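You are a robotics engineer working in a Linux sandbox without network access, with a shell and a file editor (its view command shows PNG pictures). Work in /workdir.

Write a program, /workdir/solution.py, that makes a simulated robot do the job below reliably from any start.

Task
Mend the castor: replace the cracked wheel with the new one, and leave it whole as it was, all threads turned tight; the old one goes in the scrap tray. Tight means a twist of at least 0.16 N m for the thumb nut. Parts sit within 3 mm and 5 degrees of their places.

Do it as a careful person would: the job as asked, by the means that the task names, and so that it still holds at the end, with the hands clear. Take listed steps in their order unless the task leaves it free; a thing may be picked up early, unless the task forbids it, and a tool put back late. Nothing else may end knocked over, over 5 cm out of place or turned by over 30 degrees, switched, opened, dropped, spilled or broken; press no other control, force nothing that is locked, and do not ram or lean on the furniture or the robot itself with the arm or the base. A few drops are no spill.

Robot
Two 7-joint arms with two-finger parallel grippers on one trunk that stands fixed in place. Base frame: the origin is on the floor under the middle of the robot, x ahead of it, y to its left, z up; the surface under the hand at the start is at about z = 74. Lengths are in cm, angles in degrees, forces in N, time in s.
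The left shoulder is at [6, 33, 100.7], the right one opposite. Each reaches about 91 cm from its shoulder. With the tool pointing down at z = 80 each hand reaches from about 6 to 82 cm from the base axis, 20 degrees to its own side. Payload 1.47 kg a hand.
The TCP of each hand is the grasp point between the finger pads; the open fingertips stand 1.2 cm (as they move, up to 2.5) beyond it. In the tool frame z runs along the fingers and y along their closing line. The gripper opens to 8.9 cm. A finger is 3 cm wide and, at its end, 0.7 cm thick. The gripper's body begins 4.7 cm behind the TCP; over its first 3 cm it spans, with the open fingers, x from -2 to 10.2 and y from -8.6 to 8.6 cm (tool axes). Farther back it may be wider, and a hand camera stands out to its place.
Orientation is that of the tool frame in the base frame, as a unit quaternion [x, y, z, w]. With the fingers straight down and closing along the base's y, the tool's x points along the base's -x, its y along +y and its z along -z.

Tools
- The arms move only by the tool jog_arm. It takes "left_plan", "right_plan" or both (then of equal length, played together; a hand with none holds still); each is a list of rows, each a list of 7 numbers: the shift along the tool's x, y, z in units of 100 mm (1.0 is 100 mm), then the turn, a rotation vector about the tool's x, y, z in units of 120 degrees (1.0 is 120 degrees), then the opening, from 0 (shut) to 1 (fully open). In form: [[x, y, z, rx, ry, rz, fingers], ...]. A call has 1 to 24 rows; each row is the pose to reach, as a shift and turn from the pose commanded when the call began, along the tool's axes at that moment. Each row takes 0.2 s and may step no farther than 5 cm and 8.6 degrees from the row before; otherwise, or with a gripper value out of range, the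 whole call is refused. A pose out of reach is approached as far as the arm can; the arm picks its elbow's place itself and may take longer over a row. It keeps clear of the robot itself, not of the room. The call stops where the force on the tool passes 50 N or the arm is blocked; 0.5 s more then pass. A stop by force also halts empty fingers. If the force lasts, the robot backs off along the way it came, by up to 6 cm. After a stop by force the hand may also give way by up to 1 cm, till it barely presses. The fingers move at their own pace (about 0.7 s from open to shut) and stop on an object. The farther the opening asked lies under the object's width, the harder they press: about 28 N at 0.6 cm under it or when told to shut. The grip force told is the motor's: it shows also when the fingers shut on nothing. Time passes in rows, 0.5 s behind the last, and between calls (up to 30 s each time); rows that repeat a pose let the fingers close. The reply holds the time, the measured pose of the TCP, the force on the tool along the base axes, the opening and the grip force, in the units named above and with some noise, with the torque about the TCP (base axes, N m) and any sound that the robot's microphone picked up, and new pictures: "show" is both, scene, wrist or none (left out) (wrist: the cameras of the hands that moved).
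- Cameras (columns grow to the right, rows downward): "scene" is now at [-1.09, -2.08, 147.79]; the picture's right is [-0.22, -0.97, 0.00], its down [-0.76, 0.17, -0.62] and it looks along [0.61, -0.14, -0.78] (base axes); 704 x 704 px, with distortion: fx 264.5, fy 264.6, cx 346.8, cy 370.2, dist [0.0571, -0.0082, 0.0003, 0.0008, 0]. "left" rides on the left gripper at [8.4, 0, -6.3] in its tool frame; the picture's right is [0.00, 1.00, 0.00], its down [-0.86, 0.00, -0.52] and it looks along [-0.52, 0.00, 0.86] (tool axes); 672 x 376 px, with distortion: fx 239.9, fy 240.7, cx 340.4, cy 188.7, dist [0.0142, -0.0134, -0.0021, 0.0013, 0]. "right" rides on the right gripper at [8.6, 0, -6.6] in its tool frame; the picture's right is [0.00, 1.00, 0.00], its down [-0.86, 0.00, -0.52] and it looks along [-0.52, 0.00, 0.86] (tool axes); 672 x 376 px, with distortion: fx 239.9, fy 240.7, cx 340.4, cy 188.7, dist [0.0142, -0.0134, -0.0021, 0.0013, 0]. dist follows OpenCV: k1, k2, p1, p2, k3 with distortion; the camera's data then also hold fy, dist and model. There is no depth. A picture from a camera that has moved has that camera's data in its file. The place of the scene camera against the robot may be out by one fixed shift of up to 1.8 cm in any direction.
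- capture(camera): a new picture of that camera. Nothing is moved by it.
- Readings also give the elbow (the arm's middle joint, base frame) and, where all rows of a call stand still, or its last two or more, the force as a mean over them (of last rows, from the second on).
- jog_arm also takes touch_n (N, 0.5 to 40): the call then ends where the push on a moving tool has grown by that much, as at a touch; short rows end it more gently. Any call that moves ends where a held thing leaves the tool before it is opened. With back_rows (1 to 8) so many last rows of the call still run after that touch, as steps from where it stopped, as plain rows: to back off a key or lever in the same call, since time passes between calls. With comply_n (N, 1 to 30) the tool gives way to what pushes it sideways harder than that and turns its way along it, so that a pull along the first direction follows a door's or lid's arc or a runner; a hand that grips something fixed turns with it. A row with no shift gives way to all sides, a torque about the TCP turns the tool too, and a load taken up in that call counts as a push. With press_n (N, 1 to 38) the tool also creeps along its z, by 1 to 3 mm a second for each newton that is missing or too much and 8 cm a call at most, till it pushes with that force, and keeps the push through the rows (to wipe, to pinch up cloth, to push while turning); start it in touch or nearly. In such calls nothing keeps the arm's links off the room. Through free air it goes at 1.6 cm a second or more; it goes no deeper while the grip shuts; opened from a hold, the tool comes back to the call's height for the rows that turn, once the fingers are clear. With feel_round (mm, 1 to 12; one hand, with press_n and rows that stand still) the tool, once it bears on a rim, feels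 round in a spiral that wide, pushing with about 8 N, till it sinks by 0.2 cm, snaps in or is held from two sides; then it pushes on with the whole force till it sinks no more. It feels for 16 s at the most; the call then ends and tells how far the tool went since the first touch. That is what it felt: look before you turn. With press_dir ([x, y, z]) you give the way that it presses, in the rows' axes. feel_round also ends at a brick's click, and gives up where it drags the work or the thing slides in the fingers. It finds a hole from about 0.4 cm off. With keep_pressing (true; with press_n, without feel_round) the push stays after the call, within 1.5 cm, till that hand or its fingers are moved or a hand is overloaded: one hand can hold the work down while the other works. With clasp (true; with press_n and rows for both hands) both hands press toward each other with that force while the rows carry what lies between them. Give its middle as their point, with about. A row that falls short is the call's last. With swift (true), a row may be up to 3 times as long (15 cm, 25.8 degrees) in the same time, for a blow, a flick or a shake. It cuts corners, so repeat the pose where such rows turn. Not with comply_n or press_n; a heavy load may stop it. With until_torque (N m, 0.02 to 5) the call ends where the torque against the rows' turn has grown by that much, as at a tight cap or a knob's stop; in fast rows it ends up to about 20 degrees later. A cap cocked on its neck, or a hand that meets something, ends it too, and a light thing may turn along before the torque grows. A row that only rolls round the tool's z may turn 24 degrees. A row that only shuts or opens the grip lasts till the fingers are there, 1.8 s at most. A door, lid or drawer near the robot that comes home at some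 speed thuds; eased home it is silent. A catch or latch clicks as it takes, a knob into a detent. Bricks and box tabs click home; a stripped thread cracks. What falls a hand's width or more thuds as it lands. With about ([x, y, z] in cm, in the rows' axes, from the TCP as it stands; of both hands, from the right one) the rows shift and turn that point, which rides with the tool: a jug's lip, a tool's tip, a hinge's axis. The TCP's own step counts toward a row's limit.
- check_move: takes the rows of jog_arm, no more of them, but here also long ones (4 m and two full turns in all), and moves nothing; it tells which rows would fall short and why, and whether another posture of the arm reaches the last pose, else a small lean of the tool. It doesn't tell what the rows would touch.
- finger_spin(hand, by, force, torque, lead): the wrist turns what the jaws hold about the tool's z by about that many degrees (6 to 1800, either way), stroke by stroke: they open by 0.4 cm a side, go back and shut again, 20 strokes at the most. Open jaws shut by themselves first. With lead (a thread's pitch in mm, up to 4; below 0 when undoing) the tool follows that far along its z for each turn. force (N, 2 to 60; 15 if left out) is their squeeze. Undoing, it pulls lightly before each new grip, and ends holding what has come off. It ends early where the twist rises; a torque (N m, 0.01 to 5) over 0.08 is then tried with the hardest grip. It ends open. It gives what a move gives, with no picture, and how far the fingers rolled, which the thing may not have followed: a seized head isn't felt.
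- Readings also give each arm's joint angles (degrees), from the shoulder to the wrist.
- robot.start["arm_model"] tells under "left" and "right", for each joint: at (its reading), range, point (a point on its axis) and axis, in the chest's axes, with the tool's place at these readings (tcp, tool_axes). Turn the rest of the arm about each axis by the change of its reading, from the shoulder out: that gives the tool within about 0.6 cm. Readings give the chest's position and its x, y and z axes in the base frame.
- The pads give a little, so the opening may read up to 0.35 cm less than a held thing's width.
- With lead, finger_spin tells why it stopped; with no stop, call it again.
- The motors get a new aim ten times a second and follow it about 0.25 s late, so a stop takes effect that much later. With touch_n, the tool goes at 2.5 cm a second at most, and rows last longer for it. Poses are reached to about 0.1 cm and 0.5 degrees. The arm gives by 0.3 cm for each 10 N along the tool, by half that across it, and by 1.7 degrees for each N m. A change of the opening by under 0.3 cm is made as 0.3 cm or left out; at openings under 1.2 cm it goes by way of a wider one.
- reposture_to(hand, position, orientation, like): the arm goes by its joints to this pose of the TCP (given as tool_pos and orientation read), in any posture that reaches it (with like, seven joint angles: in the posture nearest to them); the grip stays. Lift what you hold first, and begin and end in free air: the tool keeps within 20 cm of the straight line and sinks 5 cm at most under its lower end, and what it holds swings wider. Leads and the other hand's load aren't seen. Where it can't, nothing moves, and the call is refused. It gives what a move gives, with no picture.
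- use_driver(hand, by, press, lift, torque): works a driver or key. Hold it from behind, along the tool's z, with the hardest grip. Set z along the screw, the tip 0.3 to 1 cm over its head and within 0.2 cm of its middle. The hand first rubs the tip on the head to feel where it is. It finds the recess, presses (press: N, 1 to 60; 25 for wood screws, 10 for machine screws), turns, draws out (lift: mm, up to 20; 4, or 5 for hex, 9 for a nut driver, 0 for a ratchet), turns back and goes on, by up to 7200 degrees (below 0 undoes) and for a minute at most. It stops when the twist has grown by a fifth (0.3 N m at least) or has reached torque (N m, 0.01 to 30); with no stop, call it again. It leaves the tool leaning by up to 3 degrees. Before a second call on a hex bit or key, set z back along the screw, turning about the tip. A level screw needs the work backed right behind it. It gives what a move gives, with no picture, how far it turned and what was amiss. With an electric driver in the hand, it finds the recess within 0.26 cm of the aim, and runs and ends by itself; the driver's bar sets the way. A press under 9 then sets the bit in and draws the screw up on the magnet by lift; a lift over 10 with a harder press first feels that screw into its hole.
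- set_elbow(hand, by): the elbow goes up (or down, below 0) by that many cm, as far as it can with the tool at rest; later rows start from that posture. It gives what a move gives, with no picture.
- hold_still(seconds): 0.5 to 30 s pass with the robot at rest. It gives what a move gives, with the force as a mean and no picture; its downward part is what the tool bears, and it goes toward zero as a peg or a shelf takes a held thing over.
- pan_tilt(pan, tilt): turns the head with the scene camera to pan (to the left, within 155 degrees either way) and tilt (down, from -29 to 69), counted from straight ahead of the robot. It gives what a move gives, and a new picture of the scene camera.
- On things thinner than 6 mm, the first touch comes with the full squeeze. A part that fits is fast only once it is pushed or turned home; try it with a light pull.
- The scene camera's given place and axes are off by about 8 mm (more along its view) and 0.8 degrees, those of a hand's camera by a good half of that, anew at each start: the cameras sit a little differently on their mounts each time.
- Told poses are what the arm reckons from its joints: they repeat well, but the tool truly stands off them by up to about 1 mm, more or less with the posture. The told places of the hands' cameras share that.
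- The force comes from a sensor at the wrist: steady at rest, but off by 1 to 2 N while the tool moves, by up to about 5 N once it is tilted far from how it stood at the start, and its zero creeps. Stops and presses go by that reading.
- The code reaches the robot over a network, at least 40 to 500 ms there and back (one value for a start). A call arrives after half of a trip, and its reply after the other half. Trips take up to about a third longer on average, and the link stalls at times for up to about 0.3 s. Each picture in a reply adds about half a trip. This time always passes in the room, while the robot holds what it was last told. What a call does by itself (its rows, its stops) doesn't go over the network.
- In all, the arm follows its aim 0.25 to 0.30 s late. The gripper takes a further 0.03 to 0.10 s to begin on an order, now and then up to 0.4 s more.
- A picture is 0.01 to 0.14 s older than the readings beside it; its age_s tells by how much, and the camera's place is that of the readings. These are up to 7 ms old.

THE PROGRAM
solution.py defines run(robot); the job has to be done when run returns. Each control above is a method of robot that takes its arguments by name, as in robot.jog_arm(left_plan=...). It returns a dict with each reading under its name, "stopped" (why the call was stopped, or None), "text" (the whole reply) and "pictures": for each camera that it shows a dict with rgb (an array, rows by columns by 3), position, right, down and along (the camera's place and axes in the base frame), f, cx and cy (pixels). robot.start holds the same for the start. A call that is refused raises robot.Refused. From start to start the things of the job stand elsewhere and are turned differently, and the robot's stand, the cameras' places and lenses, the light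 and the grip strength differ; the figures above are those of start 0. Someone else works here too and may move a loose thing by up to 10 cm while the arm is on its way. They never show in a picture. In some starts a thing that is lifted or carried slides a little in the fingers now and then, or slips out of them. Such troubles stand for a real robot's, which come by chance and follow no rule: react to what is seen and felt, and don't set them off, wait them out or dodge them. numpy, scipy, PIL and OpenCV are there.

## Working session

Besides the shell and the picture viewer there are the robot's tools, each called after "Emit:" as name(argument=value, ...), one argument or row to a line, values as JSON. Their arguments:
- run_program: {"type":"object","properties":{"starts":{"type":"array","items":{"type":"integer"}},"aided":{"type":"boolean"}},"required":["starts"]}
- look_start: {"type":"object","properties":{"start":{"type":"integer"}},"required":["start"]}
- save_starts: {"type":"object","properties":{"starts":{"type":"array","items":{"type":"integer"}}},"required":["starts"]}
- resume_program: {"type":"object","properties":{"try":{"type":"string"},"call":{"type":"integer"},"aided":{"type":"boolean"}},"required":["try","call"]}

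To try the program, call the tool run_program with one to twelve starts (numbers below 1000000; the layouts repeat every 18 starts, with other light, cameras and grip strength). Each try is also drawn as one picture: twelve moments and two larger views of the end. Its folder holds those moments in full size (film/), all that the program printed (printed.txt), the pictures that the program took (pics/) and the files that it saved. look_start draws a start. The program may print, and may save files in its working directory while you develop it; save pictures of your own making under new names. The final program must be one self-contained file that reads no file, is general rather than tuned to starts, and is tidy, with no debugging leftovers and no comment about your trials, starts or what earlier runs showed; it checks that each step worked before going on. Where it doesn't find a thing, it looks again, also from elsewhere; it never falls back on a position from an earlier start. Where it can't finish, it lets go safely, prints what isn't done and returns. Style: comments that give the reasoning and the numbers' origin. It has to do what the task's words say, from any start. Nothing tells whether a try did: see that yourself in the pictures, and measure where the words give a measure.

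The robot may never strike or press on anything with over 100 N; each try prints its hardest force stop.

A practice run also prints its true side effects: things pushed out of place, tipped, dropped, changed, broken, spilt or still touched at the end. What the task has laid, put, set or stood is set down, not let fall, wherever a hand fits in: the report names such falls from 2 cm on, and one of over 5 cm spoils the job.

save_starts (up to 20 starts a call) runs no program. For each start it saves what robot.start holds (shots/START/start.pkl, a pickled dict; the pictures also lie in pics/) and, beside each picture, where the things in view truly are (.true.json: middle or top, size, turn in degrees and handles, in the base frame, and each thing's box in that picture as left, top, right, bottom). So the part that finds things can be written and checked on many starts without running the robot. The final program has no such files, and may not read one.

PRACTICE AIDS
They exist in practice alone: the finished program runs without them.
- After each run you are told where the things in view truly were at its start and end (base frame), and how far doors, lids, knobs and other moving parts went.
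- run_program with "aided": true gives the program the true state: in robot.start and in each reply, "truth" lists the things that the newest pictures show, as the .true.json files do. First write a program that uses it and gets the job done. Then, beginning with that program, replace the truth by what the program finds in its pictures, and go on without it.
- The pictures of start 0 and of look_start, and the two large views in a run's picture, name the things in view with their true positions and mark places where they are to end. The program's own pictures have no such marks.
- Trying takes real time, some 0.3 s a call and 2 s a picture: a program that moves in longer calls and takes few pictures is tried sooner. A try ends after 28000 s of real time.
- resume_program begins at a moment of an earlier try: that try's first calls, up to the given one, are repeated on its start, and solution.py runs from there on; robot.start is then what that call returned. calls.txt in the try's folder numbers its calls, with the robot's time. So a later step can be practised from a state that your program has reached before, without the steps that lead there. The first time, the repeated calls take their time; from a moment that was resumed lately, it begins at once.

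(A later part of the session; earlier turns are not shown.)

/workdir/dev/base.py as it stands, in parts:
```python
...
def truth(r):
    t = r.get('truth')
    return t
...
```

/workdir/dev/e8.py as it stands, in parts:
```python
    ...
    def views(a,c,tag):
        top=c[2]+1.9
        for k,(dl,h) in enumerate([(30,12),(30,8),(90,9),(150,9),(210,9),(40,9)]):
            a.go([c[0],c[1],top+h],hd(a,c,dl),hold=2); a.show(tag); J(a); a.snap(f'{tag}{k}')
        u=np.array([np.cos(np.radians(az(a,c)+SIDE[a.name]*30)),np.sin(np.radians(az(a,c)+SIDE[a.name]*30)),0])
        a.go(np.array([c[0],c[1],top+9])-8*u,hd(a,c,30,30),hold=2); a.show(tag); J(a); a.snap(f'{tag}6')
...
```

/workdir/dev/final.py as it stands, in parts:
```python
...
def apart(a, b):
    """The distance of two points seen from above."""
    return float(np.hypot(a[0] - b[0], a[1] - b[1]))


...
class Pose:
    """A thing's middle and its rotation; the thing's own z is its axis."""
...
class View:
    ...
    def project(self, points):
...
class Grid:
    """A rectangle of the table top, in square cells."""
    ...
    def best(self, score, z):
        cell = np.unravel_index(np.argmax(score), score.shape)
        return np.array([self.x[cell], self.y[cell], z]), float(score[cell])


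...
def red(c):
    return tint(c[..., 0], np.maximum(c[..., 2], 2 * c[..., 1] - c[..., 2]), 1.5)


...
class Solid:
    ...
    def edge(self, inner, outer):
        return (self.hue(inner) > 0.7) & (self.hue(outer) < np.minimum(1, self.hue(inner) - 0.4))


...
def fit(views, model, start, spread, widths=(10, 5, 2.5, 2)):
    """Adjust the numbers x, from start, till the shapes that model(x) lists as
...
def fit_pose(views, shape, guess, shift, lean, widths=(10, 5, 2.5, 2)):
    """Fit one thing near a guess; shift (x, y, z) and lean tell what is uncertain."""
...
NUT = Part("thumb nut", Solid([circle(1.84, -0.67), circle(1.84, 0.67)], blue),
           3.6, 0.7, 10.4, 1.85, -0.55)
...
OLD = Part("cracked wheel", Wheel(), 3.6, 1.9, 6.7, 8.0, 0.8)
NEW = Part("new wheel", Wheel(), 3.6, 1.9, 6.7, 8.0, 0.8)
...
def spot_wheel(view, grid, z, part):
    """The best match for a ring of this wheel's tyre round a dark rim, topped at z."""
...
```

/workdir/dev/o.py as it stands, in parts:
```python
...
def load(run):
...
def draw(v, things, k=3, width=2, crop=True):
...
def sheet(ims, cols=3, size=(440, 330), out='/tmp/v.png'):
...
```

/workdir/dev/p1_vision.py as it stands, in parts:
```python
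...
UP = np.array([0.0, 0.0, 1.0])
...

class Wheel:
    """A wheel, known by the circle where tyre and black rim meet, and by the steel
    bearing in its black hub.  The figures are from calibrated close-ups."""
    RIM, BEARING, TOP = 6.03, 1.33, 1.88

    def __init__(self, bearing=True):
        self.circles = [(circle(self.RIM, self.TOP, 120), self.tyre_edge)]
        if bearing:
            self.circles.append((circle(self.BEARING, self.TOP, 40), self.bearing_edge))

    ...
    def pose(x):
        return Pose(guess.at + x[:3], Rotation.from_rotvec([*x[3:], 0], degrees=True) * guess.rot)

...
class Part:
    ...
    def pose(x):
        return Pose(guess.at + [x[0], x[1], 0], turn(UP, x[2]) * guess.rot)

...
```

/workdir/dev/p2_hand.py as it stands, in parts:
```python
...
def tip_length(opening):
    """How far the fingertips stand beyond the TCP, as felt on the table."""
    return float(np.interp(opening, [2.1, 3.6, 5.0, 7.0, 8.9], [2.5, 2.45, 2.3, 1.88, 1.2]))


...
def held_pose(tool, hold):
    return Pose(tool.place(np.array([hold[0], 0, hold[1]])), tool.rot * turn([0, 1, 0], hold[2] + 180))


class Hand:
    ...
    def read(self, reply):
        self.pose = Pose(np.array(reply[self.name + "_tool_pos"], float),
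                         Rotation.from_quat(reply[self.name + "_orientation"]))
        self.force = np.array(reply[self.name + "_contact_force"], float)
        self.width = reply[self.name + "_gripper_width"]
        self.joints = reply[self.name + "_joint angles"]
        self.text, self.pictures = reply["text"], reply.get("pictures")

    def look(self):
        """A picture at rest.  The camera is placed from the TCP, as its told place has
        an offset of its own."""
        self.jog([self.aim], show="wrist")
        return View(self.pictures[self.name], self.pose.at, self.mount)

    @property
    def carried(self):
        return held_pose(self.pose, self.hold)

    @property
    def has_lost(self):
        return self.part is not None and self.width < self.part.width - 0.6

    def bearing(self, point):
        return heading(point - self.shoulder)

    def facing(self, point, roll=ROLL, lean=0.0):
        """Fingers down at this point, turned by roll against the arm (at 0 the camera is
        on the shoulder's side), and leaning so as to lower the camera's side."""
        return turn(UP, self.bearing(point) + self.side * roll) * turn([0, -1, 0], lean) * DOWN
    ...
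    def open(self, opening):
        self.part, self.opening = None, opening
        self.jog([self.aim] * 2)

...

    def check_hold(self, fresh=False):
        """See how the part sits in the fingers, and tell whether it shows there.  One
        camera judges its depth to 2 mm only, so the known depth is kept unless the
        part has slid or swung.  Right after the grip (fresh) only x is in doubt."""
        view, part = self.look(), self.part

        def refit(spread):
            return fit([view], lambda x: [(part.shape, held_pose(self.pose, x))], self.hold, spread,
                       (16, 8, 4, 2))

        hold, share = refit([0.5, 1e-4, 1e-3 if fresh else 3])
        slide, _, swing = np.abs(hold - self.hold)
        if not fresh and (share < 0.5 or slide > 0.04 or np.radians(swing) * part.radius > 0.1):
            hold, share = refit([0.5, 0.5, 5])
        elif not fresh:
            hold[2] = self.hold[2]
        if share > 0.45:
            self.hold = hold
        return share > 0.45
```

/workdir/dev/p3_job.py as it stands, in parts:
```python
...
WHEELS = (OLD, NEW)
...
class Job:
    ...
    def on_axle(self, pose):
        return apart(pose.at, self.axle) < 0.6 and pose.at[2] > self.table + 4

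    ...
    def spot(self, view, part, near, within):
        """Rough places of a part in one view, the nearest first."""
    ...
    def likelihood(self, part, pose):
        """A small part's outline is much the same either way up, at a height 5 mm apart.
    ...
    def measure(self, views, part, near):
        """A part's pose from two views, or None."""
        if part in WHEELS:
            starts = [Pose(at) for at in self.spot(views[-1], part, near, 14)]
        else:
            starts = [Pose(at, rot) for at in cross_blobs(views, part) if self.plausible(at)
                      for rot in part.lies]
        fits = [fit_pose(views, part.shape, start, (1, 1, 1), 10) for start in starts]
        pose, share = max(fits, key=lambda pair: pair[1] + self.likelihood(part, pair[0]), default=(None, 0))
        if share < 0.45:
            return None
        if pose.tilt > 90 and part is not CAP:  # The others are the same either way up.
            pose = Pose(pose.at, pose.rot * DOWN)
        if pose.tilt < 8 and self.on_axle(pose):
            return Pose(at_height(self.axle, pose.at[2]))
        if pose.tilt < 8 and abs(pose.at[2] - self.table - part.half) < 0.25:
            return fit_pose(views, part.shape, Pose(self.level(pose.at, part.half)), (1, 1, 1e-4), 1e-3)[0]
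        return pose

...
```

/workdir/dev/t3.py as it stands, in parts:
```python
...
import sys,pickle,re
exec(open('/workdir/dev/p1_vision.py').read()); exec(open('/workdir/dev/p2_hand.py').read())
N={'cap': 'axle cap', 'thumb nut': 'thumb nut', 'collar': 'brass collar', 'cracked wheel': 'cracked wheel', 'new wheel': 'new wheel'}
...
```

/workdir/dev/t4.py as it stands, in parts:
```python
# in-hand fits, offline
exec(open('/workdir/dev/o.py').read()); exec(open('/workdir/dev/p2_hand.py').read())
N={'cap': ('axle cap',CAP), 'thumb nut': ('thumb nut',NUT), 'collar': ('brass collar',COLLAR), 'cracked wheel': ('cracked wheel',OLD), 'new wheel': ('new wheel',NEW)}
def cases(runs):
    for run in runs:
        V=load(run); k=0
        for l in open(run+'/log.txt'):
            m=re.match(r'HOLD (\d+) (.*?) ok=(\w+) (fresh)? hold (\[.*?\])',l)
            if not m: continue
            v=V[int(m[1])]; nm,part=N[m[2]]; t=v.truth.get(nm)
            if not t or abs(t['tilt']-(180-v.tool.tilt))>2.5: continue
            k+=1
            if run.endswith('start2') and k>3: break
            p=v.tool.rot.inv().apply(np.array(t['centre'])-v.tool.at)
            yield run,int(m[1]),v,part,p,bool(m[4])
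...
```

```bash
cd /workdir; cat > /tmp/a.py <<'EOF'
__name__='x'
exec(open('/workdir/dev/t4.py').read())
class Pinched:
    def __init__(s, solid, lim=.7): s.solid, s.lim = solid, lim
    def marks(s, view, pose, width):
        m = s.solid.marks(view, pose, width); keep = np.abs(m[2][:, 0]) < s.lim
        return [c[keep] for c in m]
ims=[]
for run,n,v,part,p,fresh in cases(sorted(glob.glob('runs/017*'))):
    if part in (OLD,NEW): continue
    nom=tip_length(part.width)+part.tips
    h,s=fit([v],lambda x:[(Pinched(part.shape),held_pose(v.tool,x))],[0,nom,0],[.02,.5,.5],(16,8,4,2))
    if s<0.7: ims.append((draw(v,[(Pinched(part.shape),held_pose(v.tool,h))],k=4),f'{run[9:]} {n} {s:.2f} {h[1]-p[2]:.2f}'))
print(len(ims)); sheet(ims[:20],cols=5,size=(300,330))
EOF
python3 /tmp/a.py
```

```text
11
```

View /tmp/v.png

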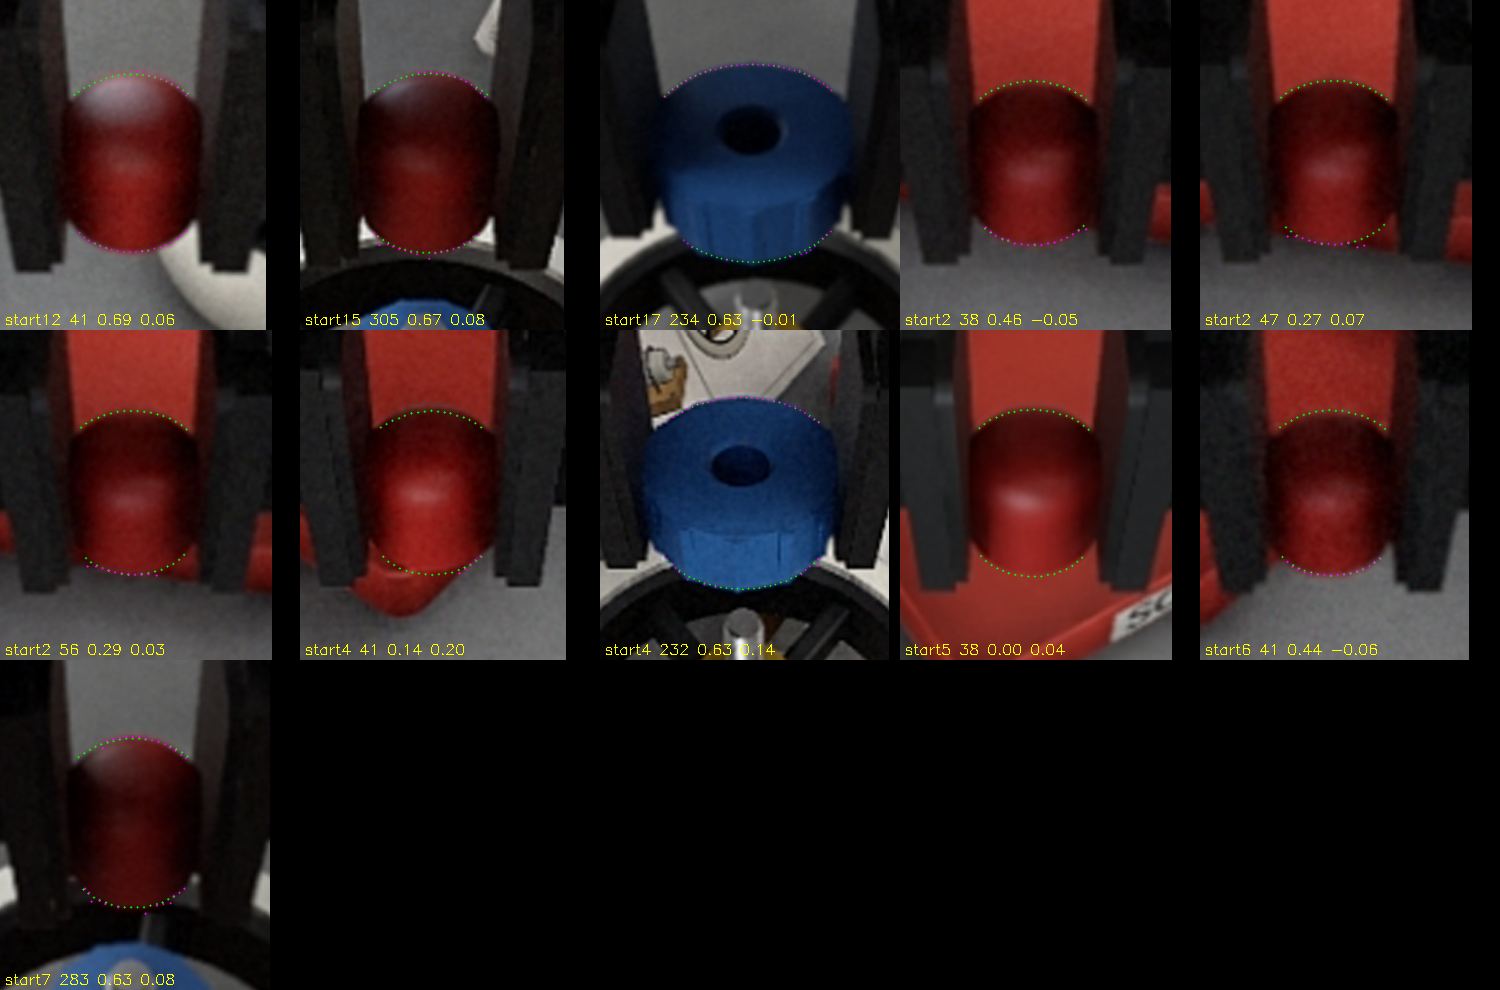

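```bash
cd /workdir; cat > dev/sub.py <<'EOF'
H='/workdir/dev/p2_hand.py'; J='/workdir/dev/p3_job.py'; V='/workdir/dev/p1_vision.py'
def sub(path, old, new):
    s = open(path).read(); assert s.count(old) == 1, (path, old[:60], s.count(old)); open(path, 'w').write(s.replace(old, new))
def block(path, first, last, new):
    """replace from the text `first` up to (not including) the text `last` (None: the end)"""
    s = open(path).read(); assert s.count(first) == 1, (first, s.count(first)); a = s.index(first); b = len(s) if last is None else s.index(last, a + 1)
    open(path, 'w').write(s[:a] + new + s[b:])
EOF
python3 - <<'EOF'
exec(open('/workdir/dev/sub.py').read())
sub(V, '''class Wheel:
''', '''class Pinched(Solid):
    """A small part between the pads.  Its flanks blend with their reflection there and
    are left out.  It lies in shadow, which sets the red cap off from the red tray."""

    def marks(self, view, pose, width):
        marks = super().marks(view, pose, width)
        return [column[np.abs(marks[2][:, 0]) < 0.7] for column in marks]

    def edge(self, inner, outer):
        return super().edge(inner, outer) | ((self.hue(inner) > 1) & (outer.sum(-1) > 1.6 * inner.sum(-1)))


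class Wheel:
''')
sub(V, '''    @property
    def lies(self):
''', '''    @property
    def held_shape(self):
        return Pinched(self.shape.corners, self.shape.hue) if isinstance(self.shape, Solid) else self.shape

    @property
    def lies(self):
''')
block(H, '    def check_hold(self, fresh=False):', None, '''    def check_hold(self, fresh=False):
        """See how the part sits in the fingers, and tell whether it shows there.  One camera
        is a poor judge of depth, so the likely change is tried first: in a fresh grip the
        part is off to the side if at all, and a carried one slides with its weight."""
        view, shape = self.look(), self.part.held_shape
        down = self.pose.rot.inv().apply(-UP)
        changes = np.array([[down[0], down[2], 0], [down[2], -down[0], 0], [0, 0, 1]])

        def refit(spread):
            x, share = fit([view], lambda x: [(shape, held_pose(self.pose, self.hold + x @ changes))],
                           np.zeros(3), spread, (16, 8, 4, 2))
            return self.hold + x @ changes, share

        hold, share = refit([0.01, 0.5, 0.5] if fresh else [0.5, 0.01, 0.5])
        if share < 0.7:
            other, better = refit([0.5, 0.5, 8])
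            if better > max(0.6, share + 0.15):
                hold, share = other, better
        if share > 0.4:
            self.hold = hold
        return share > 0.4
''')
EOF
cat > /tmp/a.py <<'EOF'
__name__='x'
exec(open('/workdir/dev/t4.py').read())
R={}
for run,n,v,part,p,fresh in cases(sorted(glob.glob('runs/017*'))):
    nom=tip_length(part.width)+part.tips
    h,s=fit([v],lambda x:[(part.held_shape,held_pose(v.tool,x))],[0,nom,0],[.01,.5,.5],(16,8,4,2))
    if abs(p[0])<.2: R.setdefault(part.name,[]).append([s,h[0]-p[0],h[1]-p[2],h[2]])
    if s<.6: print(run,n,part.name,round(s,2),p.round(2),h.round(2))
for k,r in R.items():
    r=np.array(r); print('  ',k,len(r),'share',np.quantile(r[:,0],[0,.05,.25,.5]).round(2),'mean',r[:,1:].mean(0).round(2),'sd',r[:,1:].std(0).round(2),'max',np.abs(r[:,1:]).max(0).round(2))
EOF
python3 /tmp/a.py
```

```text
runs/017_start11 80 collar 0.21 [-0.04 -0.05  2.04] [0.   3.03 0.01]
runs/017_start5 204 new wheel 0.6 [0.06 0.04 3.25] [ 0.01  3.27 -0.61]
runs/017_start5 207 new wheel 0.54 [ 0.03 -0.02  3.25] [0.01 3.27 0.04]
runs/017_start7 196 collar 0.2 [ 0.07 -0.03  2.  ] [0.   2.82 0.01]
runs/017_start7 198 collar 0.21 [ 0.04 -0.02  1.95] [0.   2.83 0.01]
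   cap 58 share [0.6  0.67 0.8  0.88] mean [0.04 0.03 0.  ] sd [0.06 0.05 0.01] max [0.15 0.15 0.03]
   thumb nut 60 share [0.63 0.79 0.89 0.92] mean [ 0.01  0.03 -0.  ] sd [0.05 0.05 0.18] max [0.14 0.14 0.39]
   collar 57 share [0.2  0.6  0.92 0.95] mean [ 0.02  0.07 -0.06] sd [0.05 0.2  0.13] max [0.17 0.99 0.32]
   cracked wheel 29 share [0.62 0.65 0.72 0.74] mean [ 0.03 -0.01  0.18] sd [0.05 0.05 0.26] max [0.14 0.11 0.63]
   new wheel 52 share [0.54 0.61 0.68 0.7 ] mean [0.01 0.01 0.13] sd [0.06 0.04 0.28] max [0.13 0.1  0.98]
```

```bash
cd /workdir; cat > /tmp/a.py <<'EOF'
exec(open('/workdir/dev/o.py').read())
V=load('runs/017_start10'); ks=sorted(V); i=ks.index(139); vs=[V[ks[i-1]],V[139]]
for top in (3.8,4.2,5.4,7.0,8.6):
    at,c=spot_wheel(vs[-1],Grid(np.array([40,-47]),np.array([68,-19]),.285),73.93+top,OLD)
    p,s=fit_pose(vs,OLD.shape,Pose(at),(1,1,1),10)
    q,s1=fit_pose(vs,OLD.shape,Pose(at),(1,1,1),.01)
    r,s2=fit_pose(vs,OLD.shape,q,(1,1,1),10,(4,2.5,2))
    print(top,at.round(2),round(c,2),'|',p.at.round(2),round(p.tilt,1),round(s,2),'|',q.at.round(2),round(s1,2),'|',r.at.round(2),round(r.tilt,1),round(s2,2))
at,c=spot_wheel(vs[-1],Grid(np.array([40,-47]),np.array([68,-19]),.285),73.93+3.8,OLD)
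p,s=fit_pose(vs,OLD.shape,Pose(at),(1,1,1),10)
sheet([draw(v,[(OLD.shape,x)],k=3) for x in (p,Pose(np.array([54.1,-33.3,76.3]))) for v in vs],cols=2,size=(640,480))
EOF
python3 /tmp/a.py
```

```text
3.8 [ 53.96 -33.04  75.83] 1.09 | [ 53.69 -33.04  76.02] 9.0 0.59 | [ 54.   -33.21  76.21] 0.78 | [ 54.   -33.2   76.22] 0.5 0.8
4.2 [ 53.68 -33.04  76.23] 1.05 | [ 53.69 -33.04  76.03] 9.1 0.59 | [ 54.   -33.21  76.21] 0.78 | [ 54.   -33.2   76.22] 0.5 0.8
5.4 [ 53.68 -32.47  77.43] 0.44 | [ 54.   -33.19  76.22] 0.5 0.8 | [ 54.   -33.21  76.21] 0.78 | [ 54.   -33.2   76.22] 0.5 0.8
7.0 [ 58.24 -32.47  79.03] 0.12 | [ 58.25 -32.55  79.49] 2.7 0.03 | [ 58.41 -32.53  79.37] 0.03 | [ 58.42 -32.6   79.38] 1.8 0.03
8.6 [ 52.54 -32.47  80.63] 0.15 | [ 53.64 -32.97  76.24] 10.1 0.56 | [ 54.   -33.21  76.21] 0.78 | [ 54.   -33.2   76.22] 0.5 0.8
```

View /tmp/v.png

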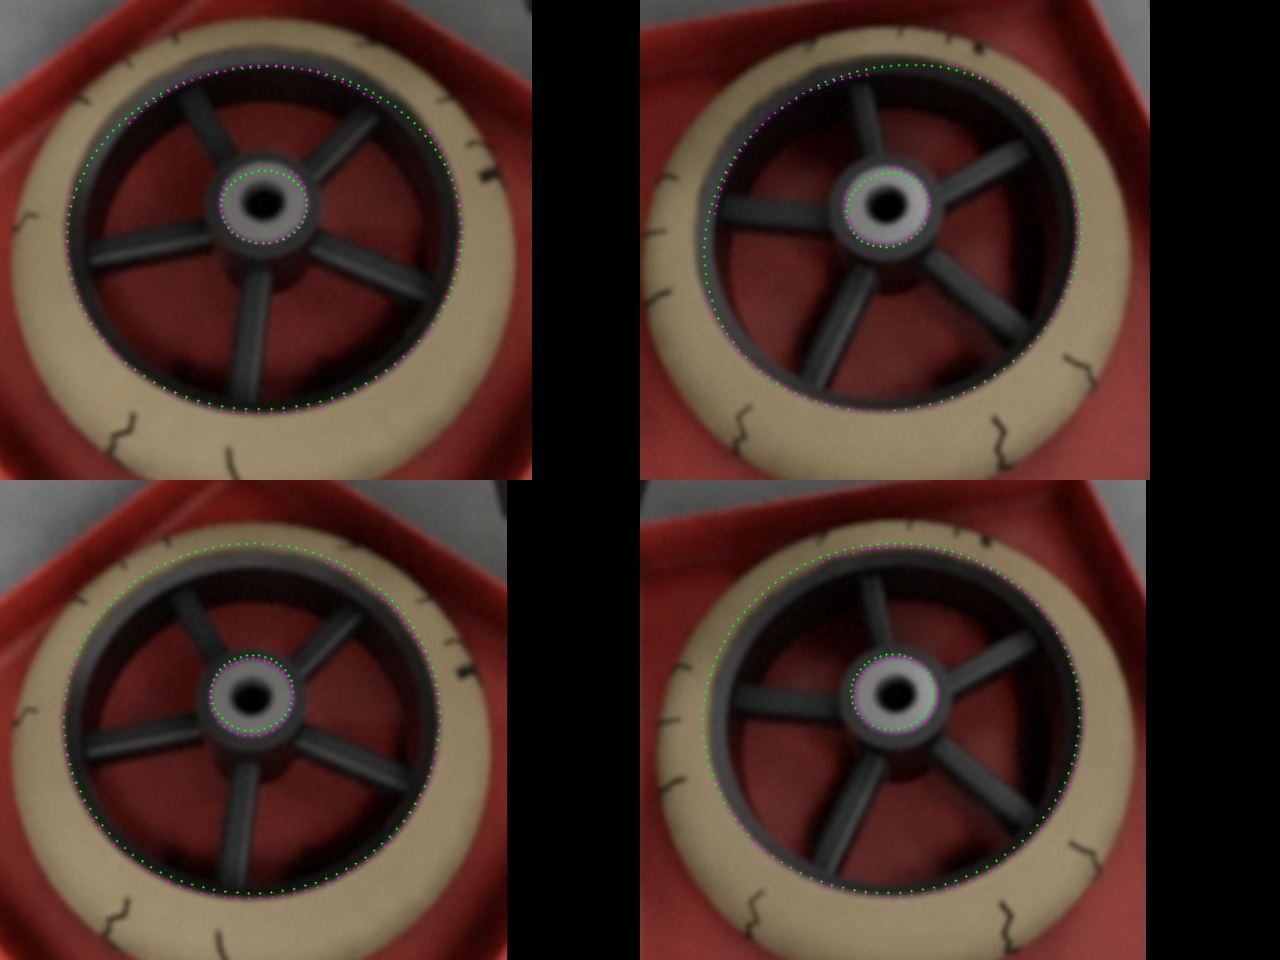

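```bash
cd /workdir; python3 - <<'EOF'
exec(open('/workdir/dev/sub.py').read())
sub(V, '''        return super().edge(inner, outer) | ((self.hue(inner) > 1) & (outer.sum(-1) > 1.6 * inner.sum(-1)))
''', '''        before_tray = (self.hue is red) & (red(inner) > 1) & (outer[..., 0] > 1.6 * inner[..., 0])
        return super().edge(inner, outer) | before_tray
''')
sub(J, '''            starts = [Pose(at) for at in self.spot(views[-1], part, near, 14)]
''', '''            starts = [Pose(at) for at in self.spot(views[-1], part, near, 14)]
            # Kept level at first, the fit isn't drawn to the inner edge of a shiny rim.
            starts += [fit_pose(views, part.shape, start, (1, 1, 1), 1e-3)[0] for start in starts]
''')
sub(J, '''        fits = [fit_pose(views, part.shape, start, (1, 1, 1), 10) for start in starts]
''', '''        fits = [fit_pose(views, part.shape, start, (1, 1, 1), 10, widths)
                for start in starts for widths in ((10, 5, 2.5, 2), (3, 2))]
''')
EOF
cat > dev/t5.py <<'EOF'
# replay all two-view measurements offline
__name__='x'
exec(open('/workdir/dev/t4.py').read()); exec(open('/workdir/dev/p3_job.py').read())
R={}
for run in sys.argv[1:]:
    V=load(run); ks=sorted(V); job=Job.__new__(Job)
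    for l in open(run+'/log.txt'):
        m=re.match(r'CAL \w+ \[.*?\] table (\S+) axle (\[.*\])',l)
        if m: job.table=float(m[1]); job.axle=np.array(eval(m[2]))
        m=re.match(r'SEEN (\d+) (.*?) (Pose|None)',l)
        if not m: continue
        n=int(m[1]); nm,part=N[m[2]]; vs=[V[ks[ks.index(n)-1]],V[n]]; t=vs[1].truth.get(nm)
        if not t: continue
        c=np.array(t['centre']); best=[0]; _f=fit
        def fit(*a,**k):
            r=_f(*a,**k); best[0]=max(best[0],r[1]); return r
        p=job.measure(vs,part,c); fit=_f
        if p is None or np.abs(p.at-c).max()>.22 or abs(p.tilt-t['tilt'])>3: print(run,n,nm,p and (p.at.round(2),round(p.tilt,1)),c,t['tilt'],round(best[0],2))
        if p: R.setdefault((nm,bool(job.on_axle(p))),[]).append([best[0],*(p.at-c)])
for k,r in sorted(R.items()):
    r=np.array(r); print('  ',k,len(r),'share',np.quantile(r[:,0],[0,.1,.5]).round(2),'mean',r[:,1:].mean(0).round(2),'sd',r[:,1:].std(0).round(2))
EOF
python3 - <<'EOF' &
exec(open('/workdir/dev/o.py').read())
__name__='x'
import os; os.chdir('/workdir')
exec(open('/workdir/dev/t4.py').read())
R={}
for run,n,v,part,p,fresh in cases(sorted(glob.glob('runs/017*'))):
    if part in (OLD,NEW): continue
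    nom=tip_length(part.width)+part.tips
    h,s=fit([v],lambda x:[(part.held_shape,held_pose(v.tool,x))],[0,nom,0],[.01,.5,.5],(16,8,4,2))
    if abs(p[0])<.2: R.setdefault(part.name,[]).append([s,h[0]-p[0],h[1]-p[2],h[2]])
for k,r in R.items():
    r=np.array(r); print('H  ',k,len(r),'share',np.quantile(r[:,0],[0,.05,.25,.5]).round(2),'max',np.abs(r[:,1:]).max(0).round(2))
EOF
time python3 dev/t5.py runs/017_start{4,5,6,7,8,9,10,11,12,15,17} runs/015_start{0,1}; wait
```

```text
H   cap 58 share [0.52 0.67 0.79 0.88] max [0.15 0.15 0.02]
H   thumb nut 60 share [0.63 0.79 0.89 0.92] max [0.14 0.14 0.39]
H   collar 57 share [0.7  0.88 0.92 0.95] max [0.17 0.13 0.32]
runs/017_start6 263 thumb nut None [66.  -5.  84.4] 0 0.41
runs/017_start6 267 thumb nut None [66.  -5.  84.4] 0 0.42
runs/017_start12 188 new wheel (array([65.96,  5.03, 80.4 ]), 0.0) [66.   5.  80.7] 0 0.81
runs/017_start15 198 new wheel (array([70.99, 10.04, 80.46]), 0.0) [71.  10.  80.7] 0 0.8
runs/015_start0 239 thumb nut None [66.  -5.  84.4] 0 0.44
   ('axle cap', False) 33 share [0.94 0.95 0.96] mean [ 0.03 -0.03 -0.04] sd [0.07 0.04 0.02]
   ('axle cap', True) 34 share [0.75 0.78 0.81] mean [-0. -0. -0.] sd [0.03 0.02 0.04]
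   ('brass collar', False) 19 share [0.87 0.88 0.9 ] mean [-0.03  0.01  0.01] sd [0.05 0.04 0.05]
   ('brass collar', True) 13 share [0.71 0.72 0.76] mean [-0.02  0.01  0.01] sd [0.04 0.03 0.05]
   ('cracked wheel', False) 34 share [0.75 0.79 0.85] mean [-0.04  0.04 -0.08] sd [0.05 0.06 0.04]
   ('cracked wheel', True) 2 share [0.76 0.76 0.76] mean [-0.03  0.02  0.  ] sd [0.   0.   0.02]
   ('new wheel', False) 22 share [0.84 0.85 0.91] mean [-0.02 -0.01 -0.05] sd [0.06 0.05 0.03]
   ('new wheel', True) 13 share [0.78 0.8  0.82] mean [-0.04  0.01 -0.17] sd [0.04 0.03 0.06]
   ('thumb nut', False) 15 share [0.87 0.88 0.9 ] mean [-0.04 -0.01 -0.05] sd [0.07 0.05 0.04]
   ('thumb nut', True) 26 share [0.46 0.5  0.58] mean [-0.02  0.01  0.02] sd [0.04 0.03 0.05]
real	4m25.856s
user	4m47.009s
sys	0m9.986s
```

```bash
cd /workdir; cat > /tmp/a.py <<'EOF'
exec(open('/workdir/dev/o.py').read())
ims=[]
for run,n in (('017_start6',263),('015_start0',239),('017_start7',None)):
    V=load('runs/'+run); ks=sorted(V)
    if n is None: n=[int(l.split()[1]) for l in open(f'runs/{run}/log.txt') if l.startswith('SEEN') and 'nut' in l][-1]
    i=ks.index(n)
    for v in (V[ks[i-1]],V[n]):
        p,s=fit_pose([V[ks[i-1]],V[n]],NUT.shape,Pose(np.array(v.truth['thumb nut']['centre'])),(1,1,1),.01)
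        ims.append((draw(v,[(NUT.shape,p)],k=5),f'{run} {s:.2f}'))
sheet(ims,cols=3,size=(520,480))
EOF
python3 /tmp/a.py
```

```text
(no output)
```

View /tmp/v.png

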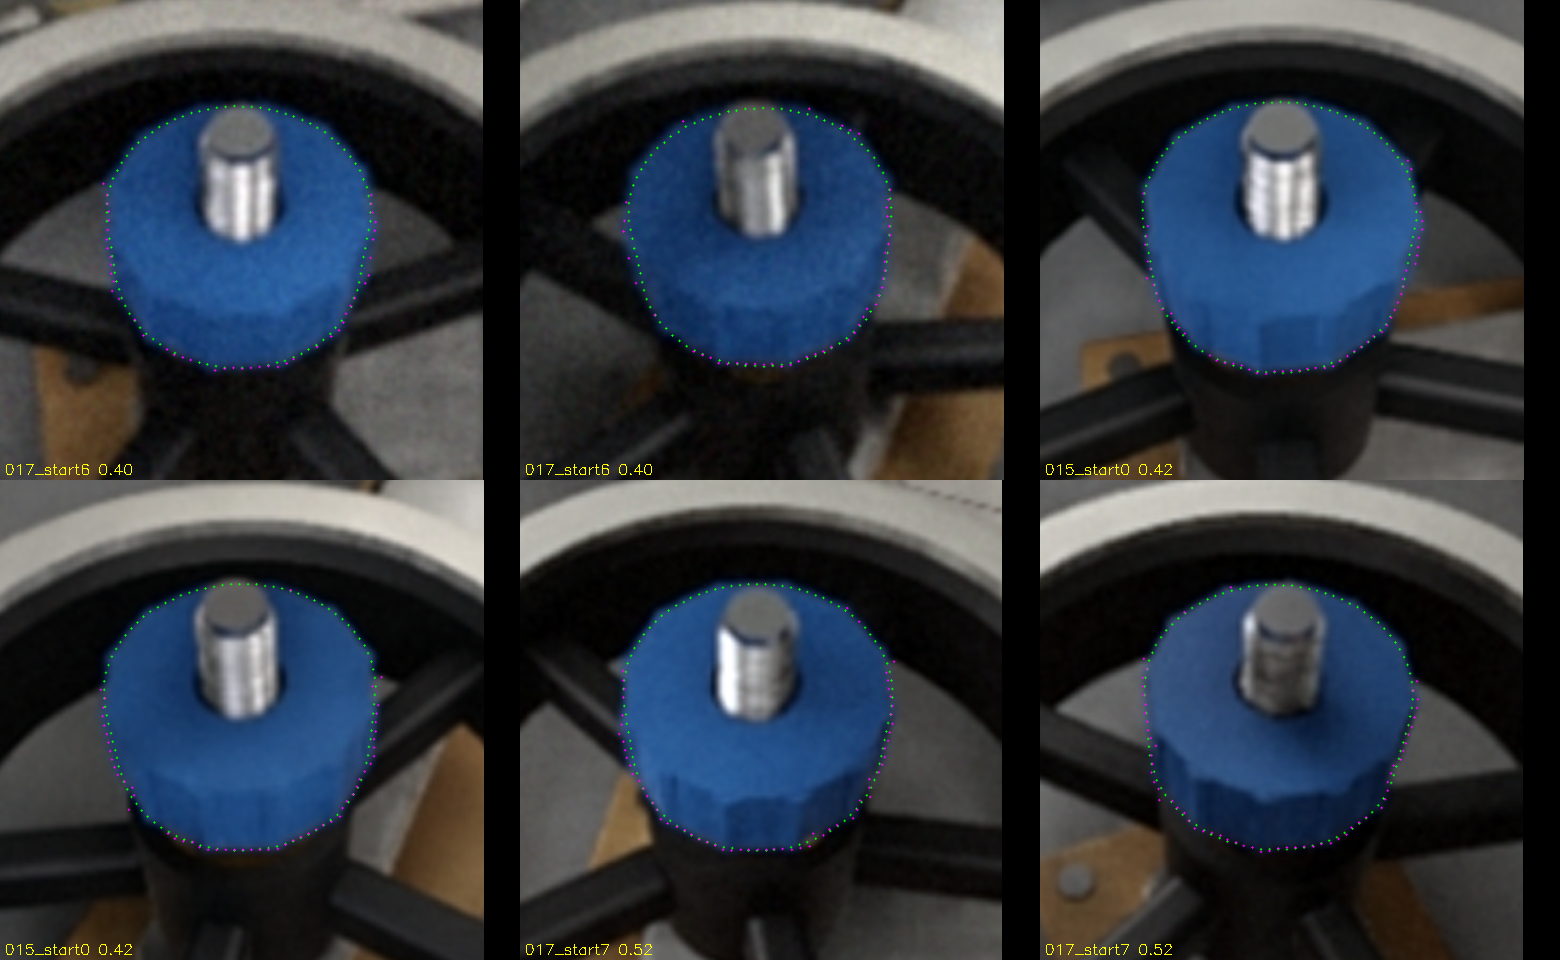

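```bash
cd /workdir; python3 - <<'EOF'
exec(open('/workdir/dev/sub.py').read())
sub(V, '''        return (self.hue(inner) > 0.7) & (self.hue(outer) < np.minimum(1, self.hue(inner) - 0.4))
''', '''        """Outside, the colour is gone; or it is black, into which the colour bleeds."""
        black = outer.max(-1) < np.minimum(40, 0.45 * inner.max(-1))
        return (self.hue(inner) > 0.7) & (black | (self.hue(outer) < np.minimum(1, self.hue(inner) - 0.4)))
''')
sub(J, '''        fits = [fit_pose(views, part.shape, start, (1, 1, 1), 10, widths)
                for start in starts for widths in ((10, 5, 2.5, 2), (3, 2))]
''', '''        fits = [fit_pose(views, part.shape, start, (1, 1, 1), 10) for start in starts]
''')
sub(J, '''            starts = [Pose(at) for at in self.spot(views[-1], part, near, 14)]
            # Kept level at first, the fit isn't drawn to the inner edge of a shiny rim.
            starts += [fit_pose(views, part.shape, start, (1, 1, 1), 1e-3)[0] for start in starts]
''', '''            starts = [Pose(at) for at in self.spot(views[-1], part, near, 14)]
''')
sub(J, '''        pose, share = max(fits, key=lambda pair: pair[1] + self.likelihood(part, pair[0]), default=(None, 0))
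''', '''        # Kept level, a wheel's fit isn't drawn to the inner edge of its shiny rim.
        fits += [fit_pose(views, part.shape, start, (1, 1, 1), 1e-3) for start in starts[:part in WHEELS]]
        pose, share = max(fits, key=lambda pair: pair[1] + self.likelihood(part, pair[0]), default=(None, 0))
''')
EOF
cat > dev/t6.py <<'EOF'
__name__='x'
exec(open('/workdir/dev/t4.py').read())
R={}
for run,n,v,part,p,fresh in cases(sys.argv[1:]):
    if part in (OLD,NEW): continue
    nom=tip_length(part.width)+part.tips
    h,s=fit([v],lambda x:[(part.held_shape,held_pose(v.tool,x))],[0,nom,0],[.01,.5,.5],(16,8,4,2))
    if abs(p[0])<.2: R.setdefault(part.name,[]).append([s,h[0]-p[0],h[1]-p[2],h[2]])
    if s<.55 or abs(h[1]-p[2])>.2: print(run,n,part.name,round(s,2),p.round(2),h.round(2))
for k,r in R.items():
    r=np.array(r); print('H  ',k,len(r),'share',np.quantile(r[:,0],[0,.05,.25,.5]).round(2),'max',np.abs(r[:,1:]).max(0).round(2))
EOF
export OMP_NUM_THREADS=1 OPENBLAS_NUM_THREADS=1; python3 dev/t6.py runs/017* & time python3 dev/t5.py runs/017_start{4,5,6,7,8,9,10,11,12,15,17} runs/015_start0; wait
```

```text
runs/017_start5 38 cap 0.52 [-0.08  0.06  1.71] [-0.    1.73 -0.02]
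H   cap 58 share [0.52 0.68 0.82 0.88] max [0.15 0.15 0.02]
H   thumb nut 60 share [0.86 0.89 0.91 0.93] max [0.14 0.15 0.39]
H   collar 57 share [0.7  0.88 0.92 0.96] max [0.17 0.13 0.32]
runs/017_start12 188 new wheel (array([65.96,  5.03, 80.41]), 0.0) [66.   5.  80.7] 0 0.81
runs/017_start15 198 new wheel (array([70.99, 10.04, 80.46]), 0.0) [71.  10.  80.7] 0 0.8
   ('axle cap', False) 12 share [0.94 0.95 0.96] mean [-0.05 -0.01 -0.05] sd [0.05 0.06 0.04]
   ('axle cap', True) 12 share [0.78 0.84 0.88] mean [-0.02  0.01 -0.02] sd [0.04 0.03 0.05]
   ('brass collar', False) 18 share [0.87 0.88 0.9 ] mean [-0.03  0.01  0.01] sd [0.05 0.04 0.05]
   ('brass collar', True) 12 share [0.66 0.72 0.76] mean [-0.02  0.01  0.01] sd [0.04 0.03 0.06]
   ('cracked wheel', False) 32 share [0.75 0.78 0.84] mean [-0.03  0.04 -0.08] sd [0.05 0.06 0.04]
   ('cracked wheel', True) 2 share [0.76 0.76 0.76] mean [-0.03  0.02  0.  ] sd [0.   0.   0.02]
   ('new wheel', False) 21 share [0.83 0.84 0.9 ] mean [-0.02 -0.01 -0.05] sd [0.06 0.06 0.03]
   ('new wheel', True) 12 share [0.78 0.8  0.81] mean [-0.05  0.01 -0.18] sd [0.04 0.03 0.06]
   ('thumb nut', False) 14 share [0.87 0.88 0.89] mean [-0.05 -0.01 -0.05] sd [0.07 0.06 0.04]
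   ('thumb nut', True) 27 share [0.72 0.76 0.8 ] mean [-0.02  0.01  0.02] sd [0.04 0.03 0.05]
real	2m5.261s
user	2m31.687s
sys	0m7.981s
```

```bash
cd /workdir; cat > /tmp/a.py <<'EOF'
exec(open('/workdir/dev/o.py').read())
ims=[]
for run in ('017_start8','017_start10','017_start5','017_start11'):
    V=load('runs/'+run)
    for n,v in V.items():
        if v.hand not in ('left','right'): continue
        ax=[t['centre'] for t in V[min(V)].truth.values() if t['name']=='axle cap'][0]
        if any(apart(t['centre'],ax)<9 for k,t in v.truth.items() if 'wheel' in k): continue
        px=v.project(np.array([ax[0],ax[1]-4,77.]))
        if 100<px[0]<570 and 30<px[1]<340 and np.linalg.norm(v.at-ax)<36 and v.r[v.hand+'_gripper_width']>8: ims.append((draw(v,[],k=1),f'{run} {n}'))
print(len(ims)); sheet(ims[::max(1,len(ims)//6)][:6],cols=2,size=(800,450))
EOF
python3 /tmp/a.py; cat shots/0/pics/000_scene.true.json | python3 -c "
import json,sys
for t in json.load(sys.stdin): print(t)" | cut -c1-260
```

```text
8
time_s
things
```

View /tmp/v.png

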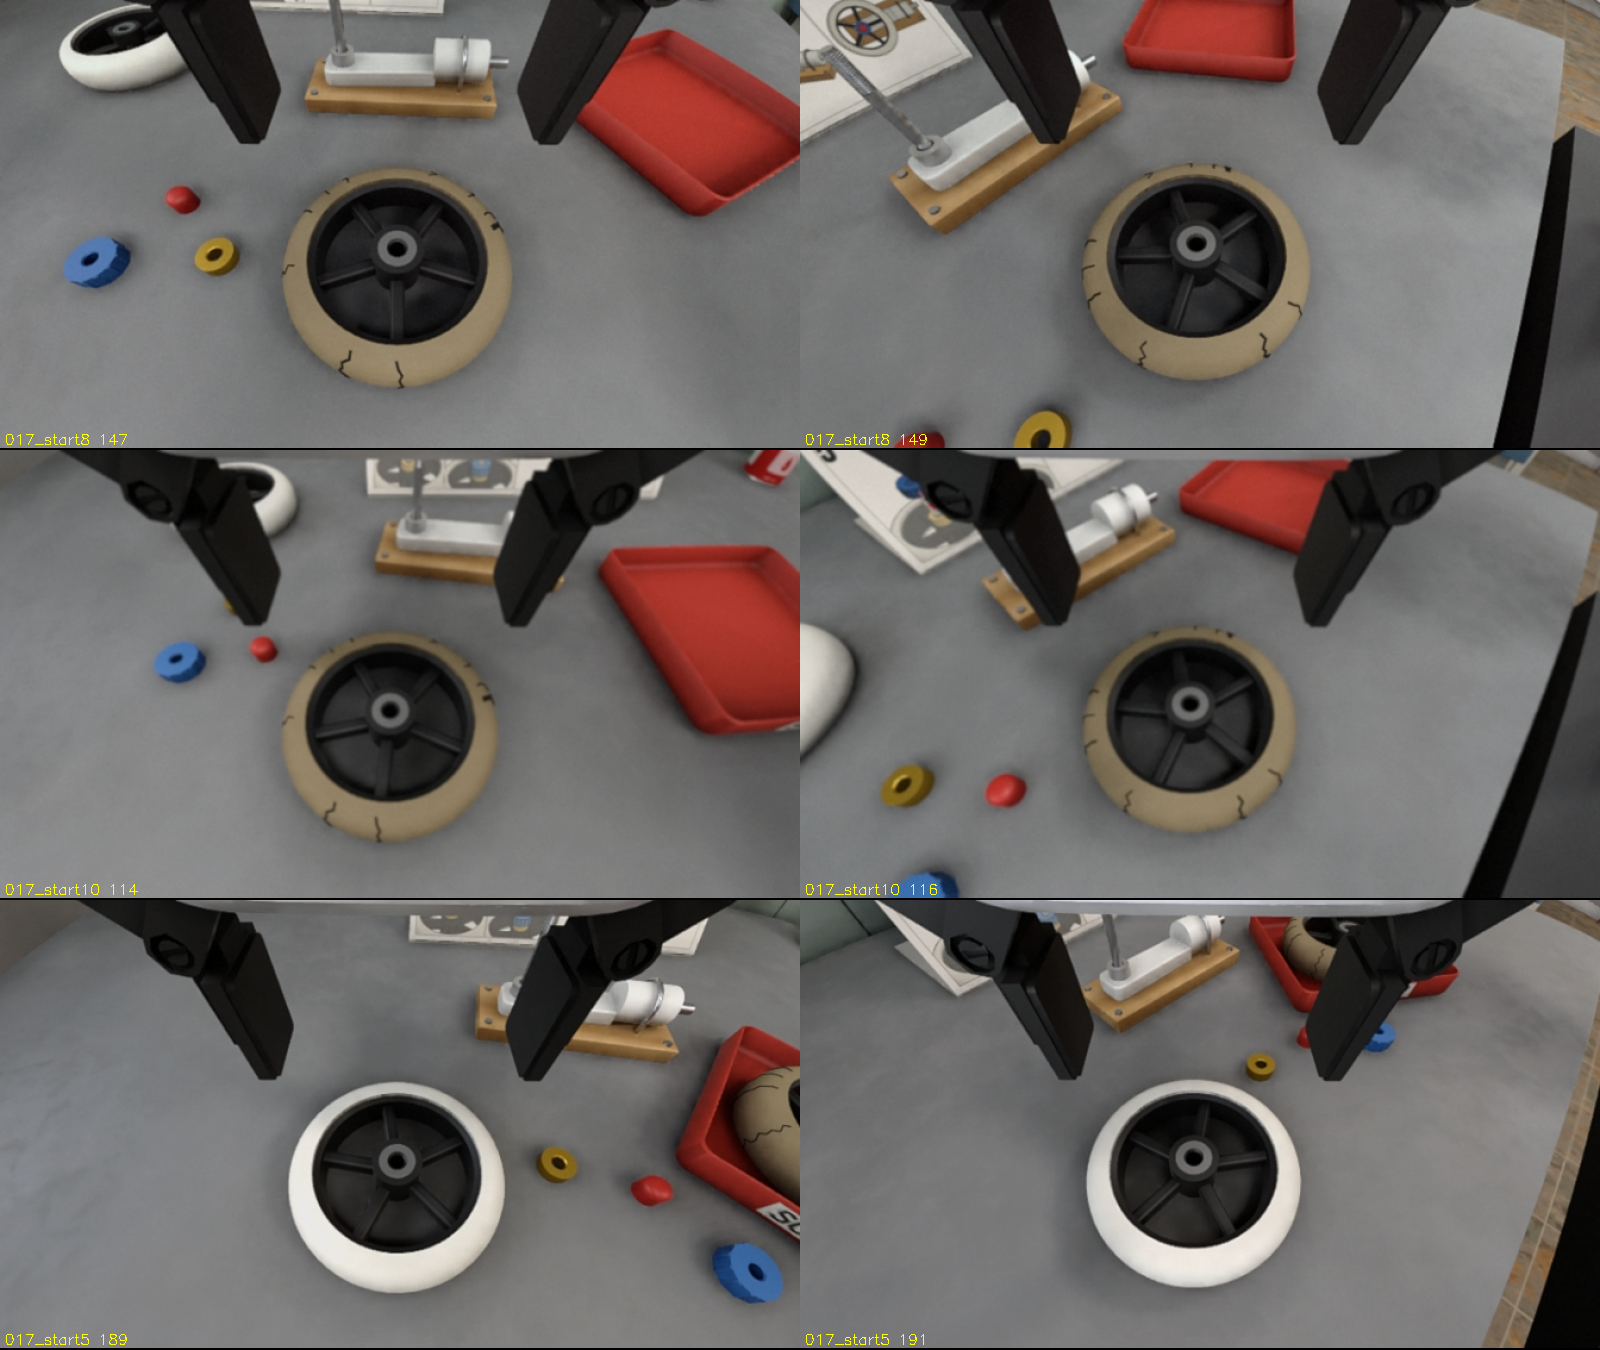

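```bash
cd /workdir; cat > /tmp/a.py <<'EOF'
exec(open('/workdir/dev/o.py').read())
ims=[]
B=[((-3.5,3.5),(-17,3),(0,1.8)),((-1.8,1.8),(-10.5,1.5),(1.8,3.6)),((-2.4,2.4),(-16.5,-10.5),(1.8,6.6))]
for run,n,ax in (('017_start8',147,(61,0)),('017_start8',149,(61,0)),('017_start5',191,(66,-5)),('017_start10',114,(61,0))):
    v=load('runs/'+run)[n]; k=4
    im=cv2.resize(np.clip(v.rgb,0,255).astype(np.uint8)[...,::-1],None,fx=k,fy=k,interpolation=cv2.INTER_CUBIC); P=[]
    for b in B:
        c=np.array(list(product(*b)))+[*ax,74]; p=(v.project(c)+.5)*k; P.append(p)
        for i in range(8):
            for j in (1,2,4):
                if not i&j: cv2.line(im,tuple(p[i].astype(int)),tuple(p[i|j].astype(int)),(0,255,0),1)
    p=np.vstack(P); lo=np.maximum(p.min(0)-60,0).astype(int); hi=(p.max(0)+60).astype(int)
    ims.append(np.ascontiguousarray(im[lo[1]:hi[1],lo[0]:hi[0]][::-1,::-1]))
sheet(ims,cols=2,size=(800,450))
EOF
python3 /tmp/a.py
```

```text
(no output)
```

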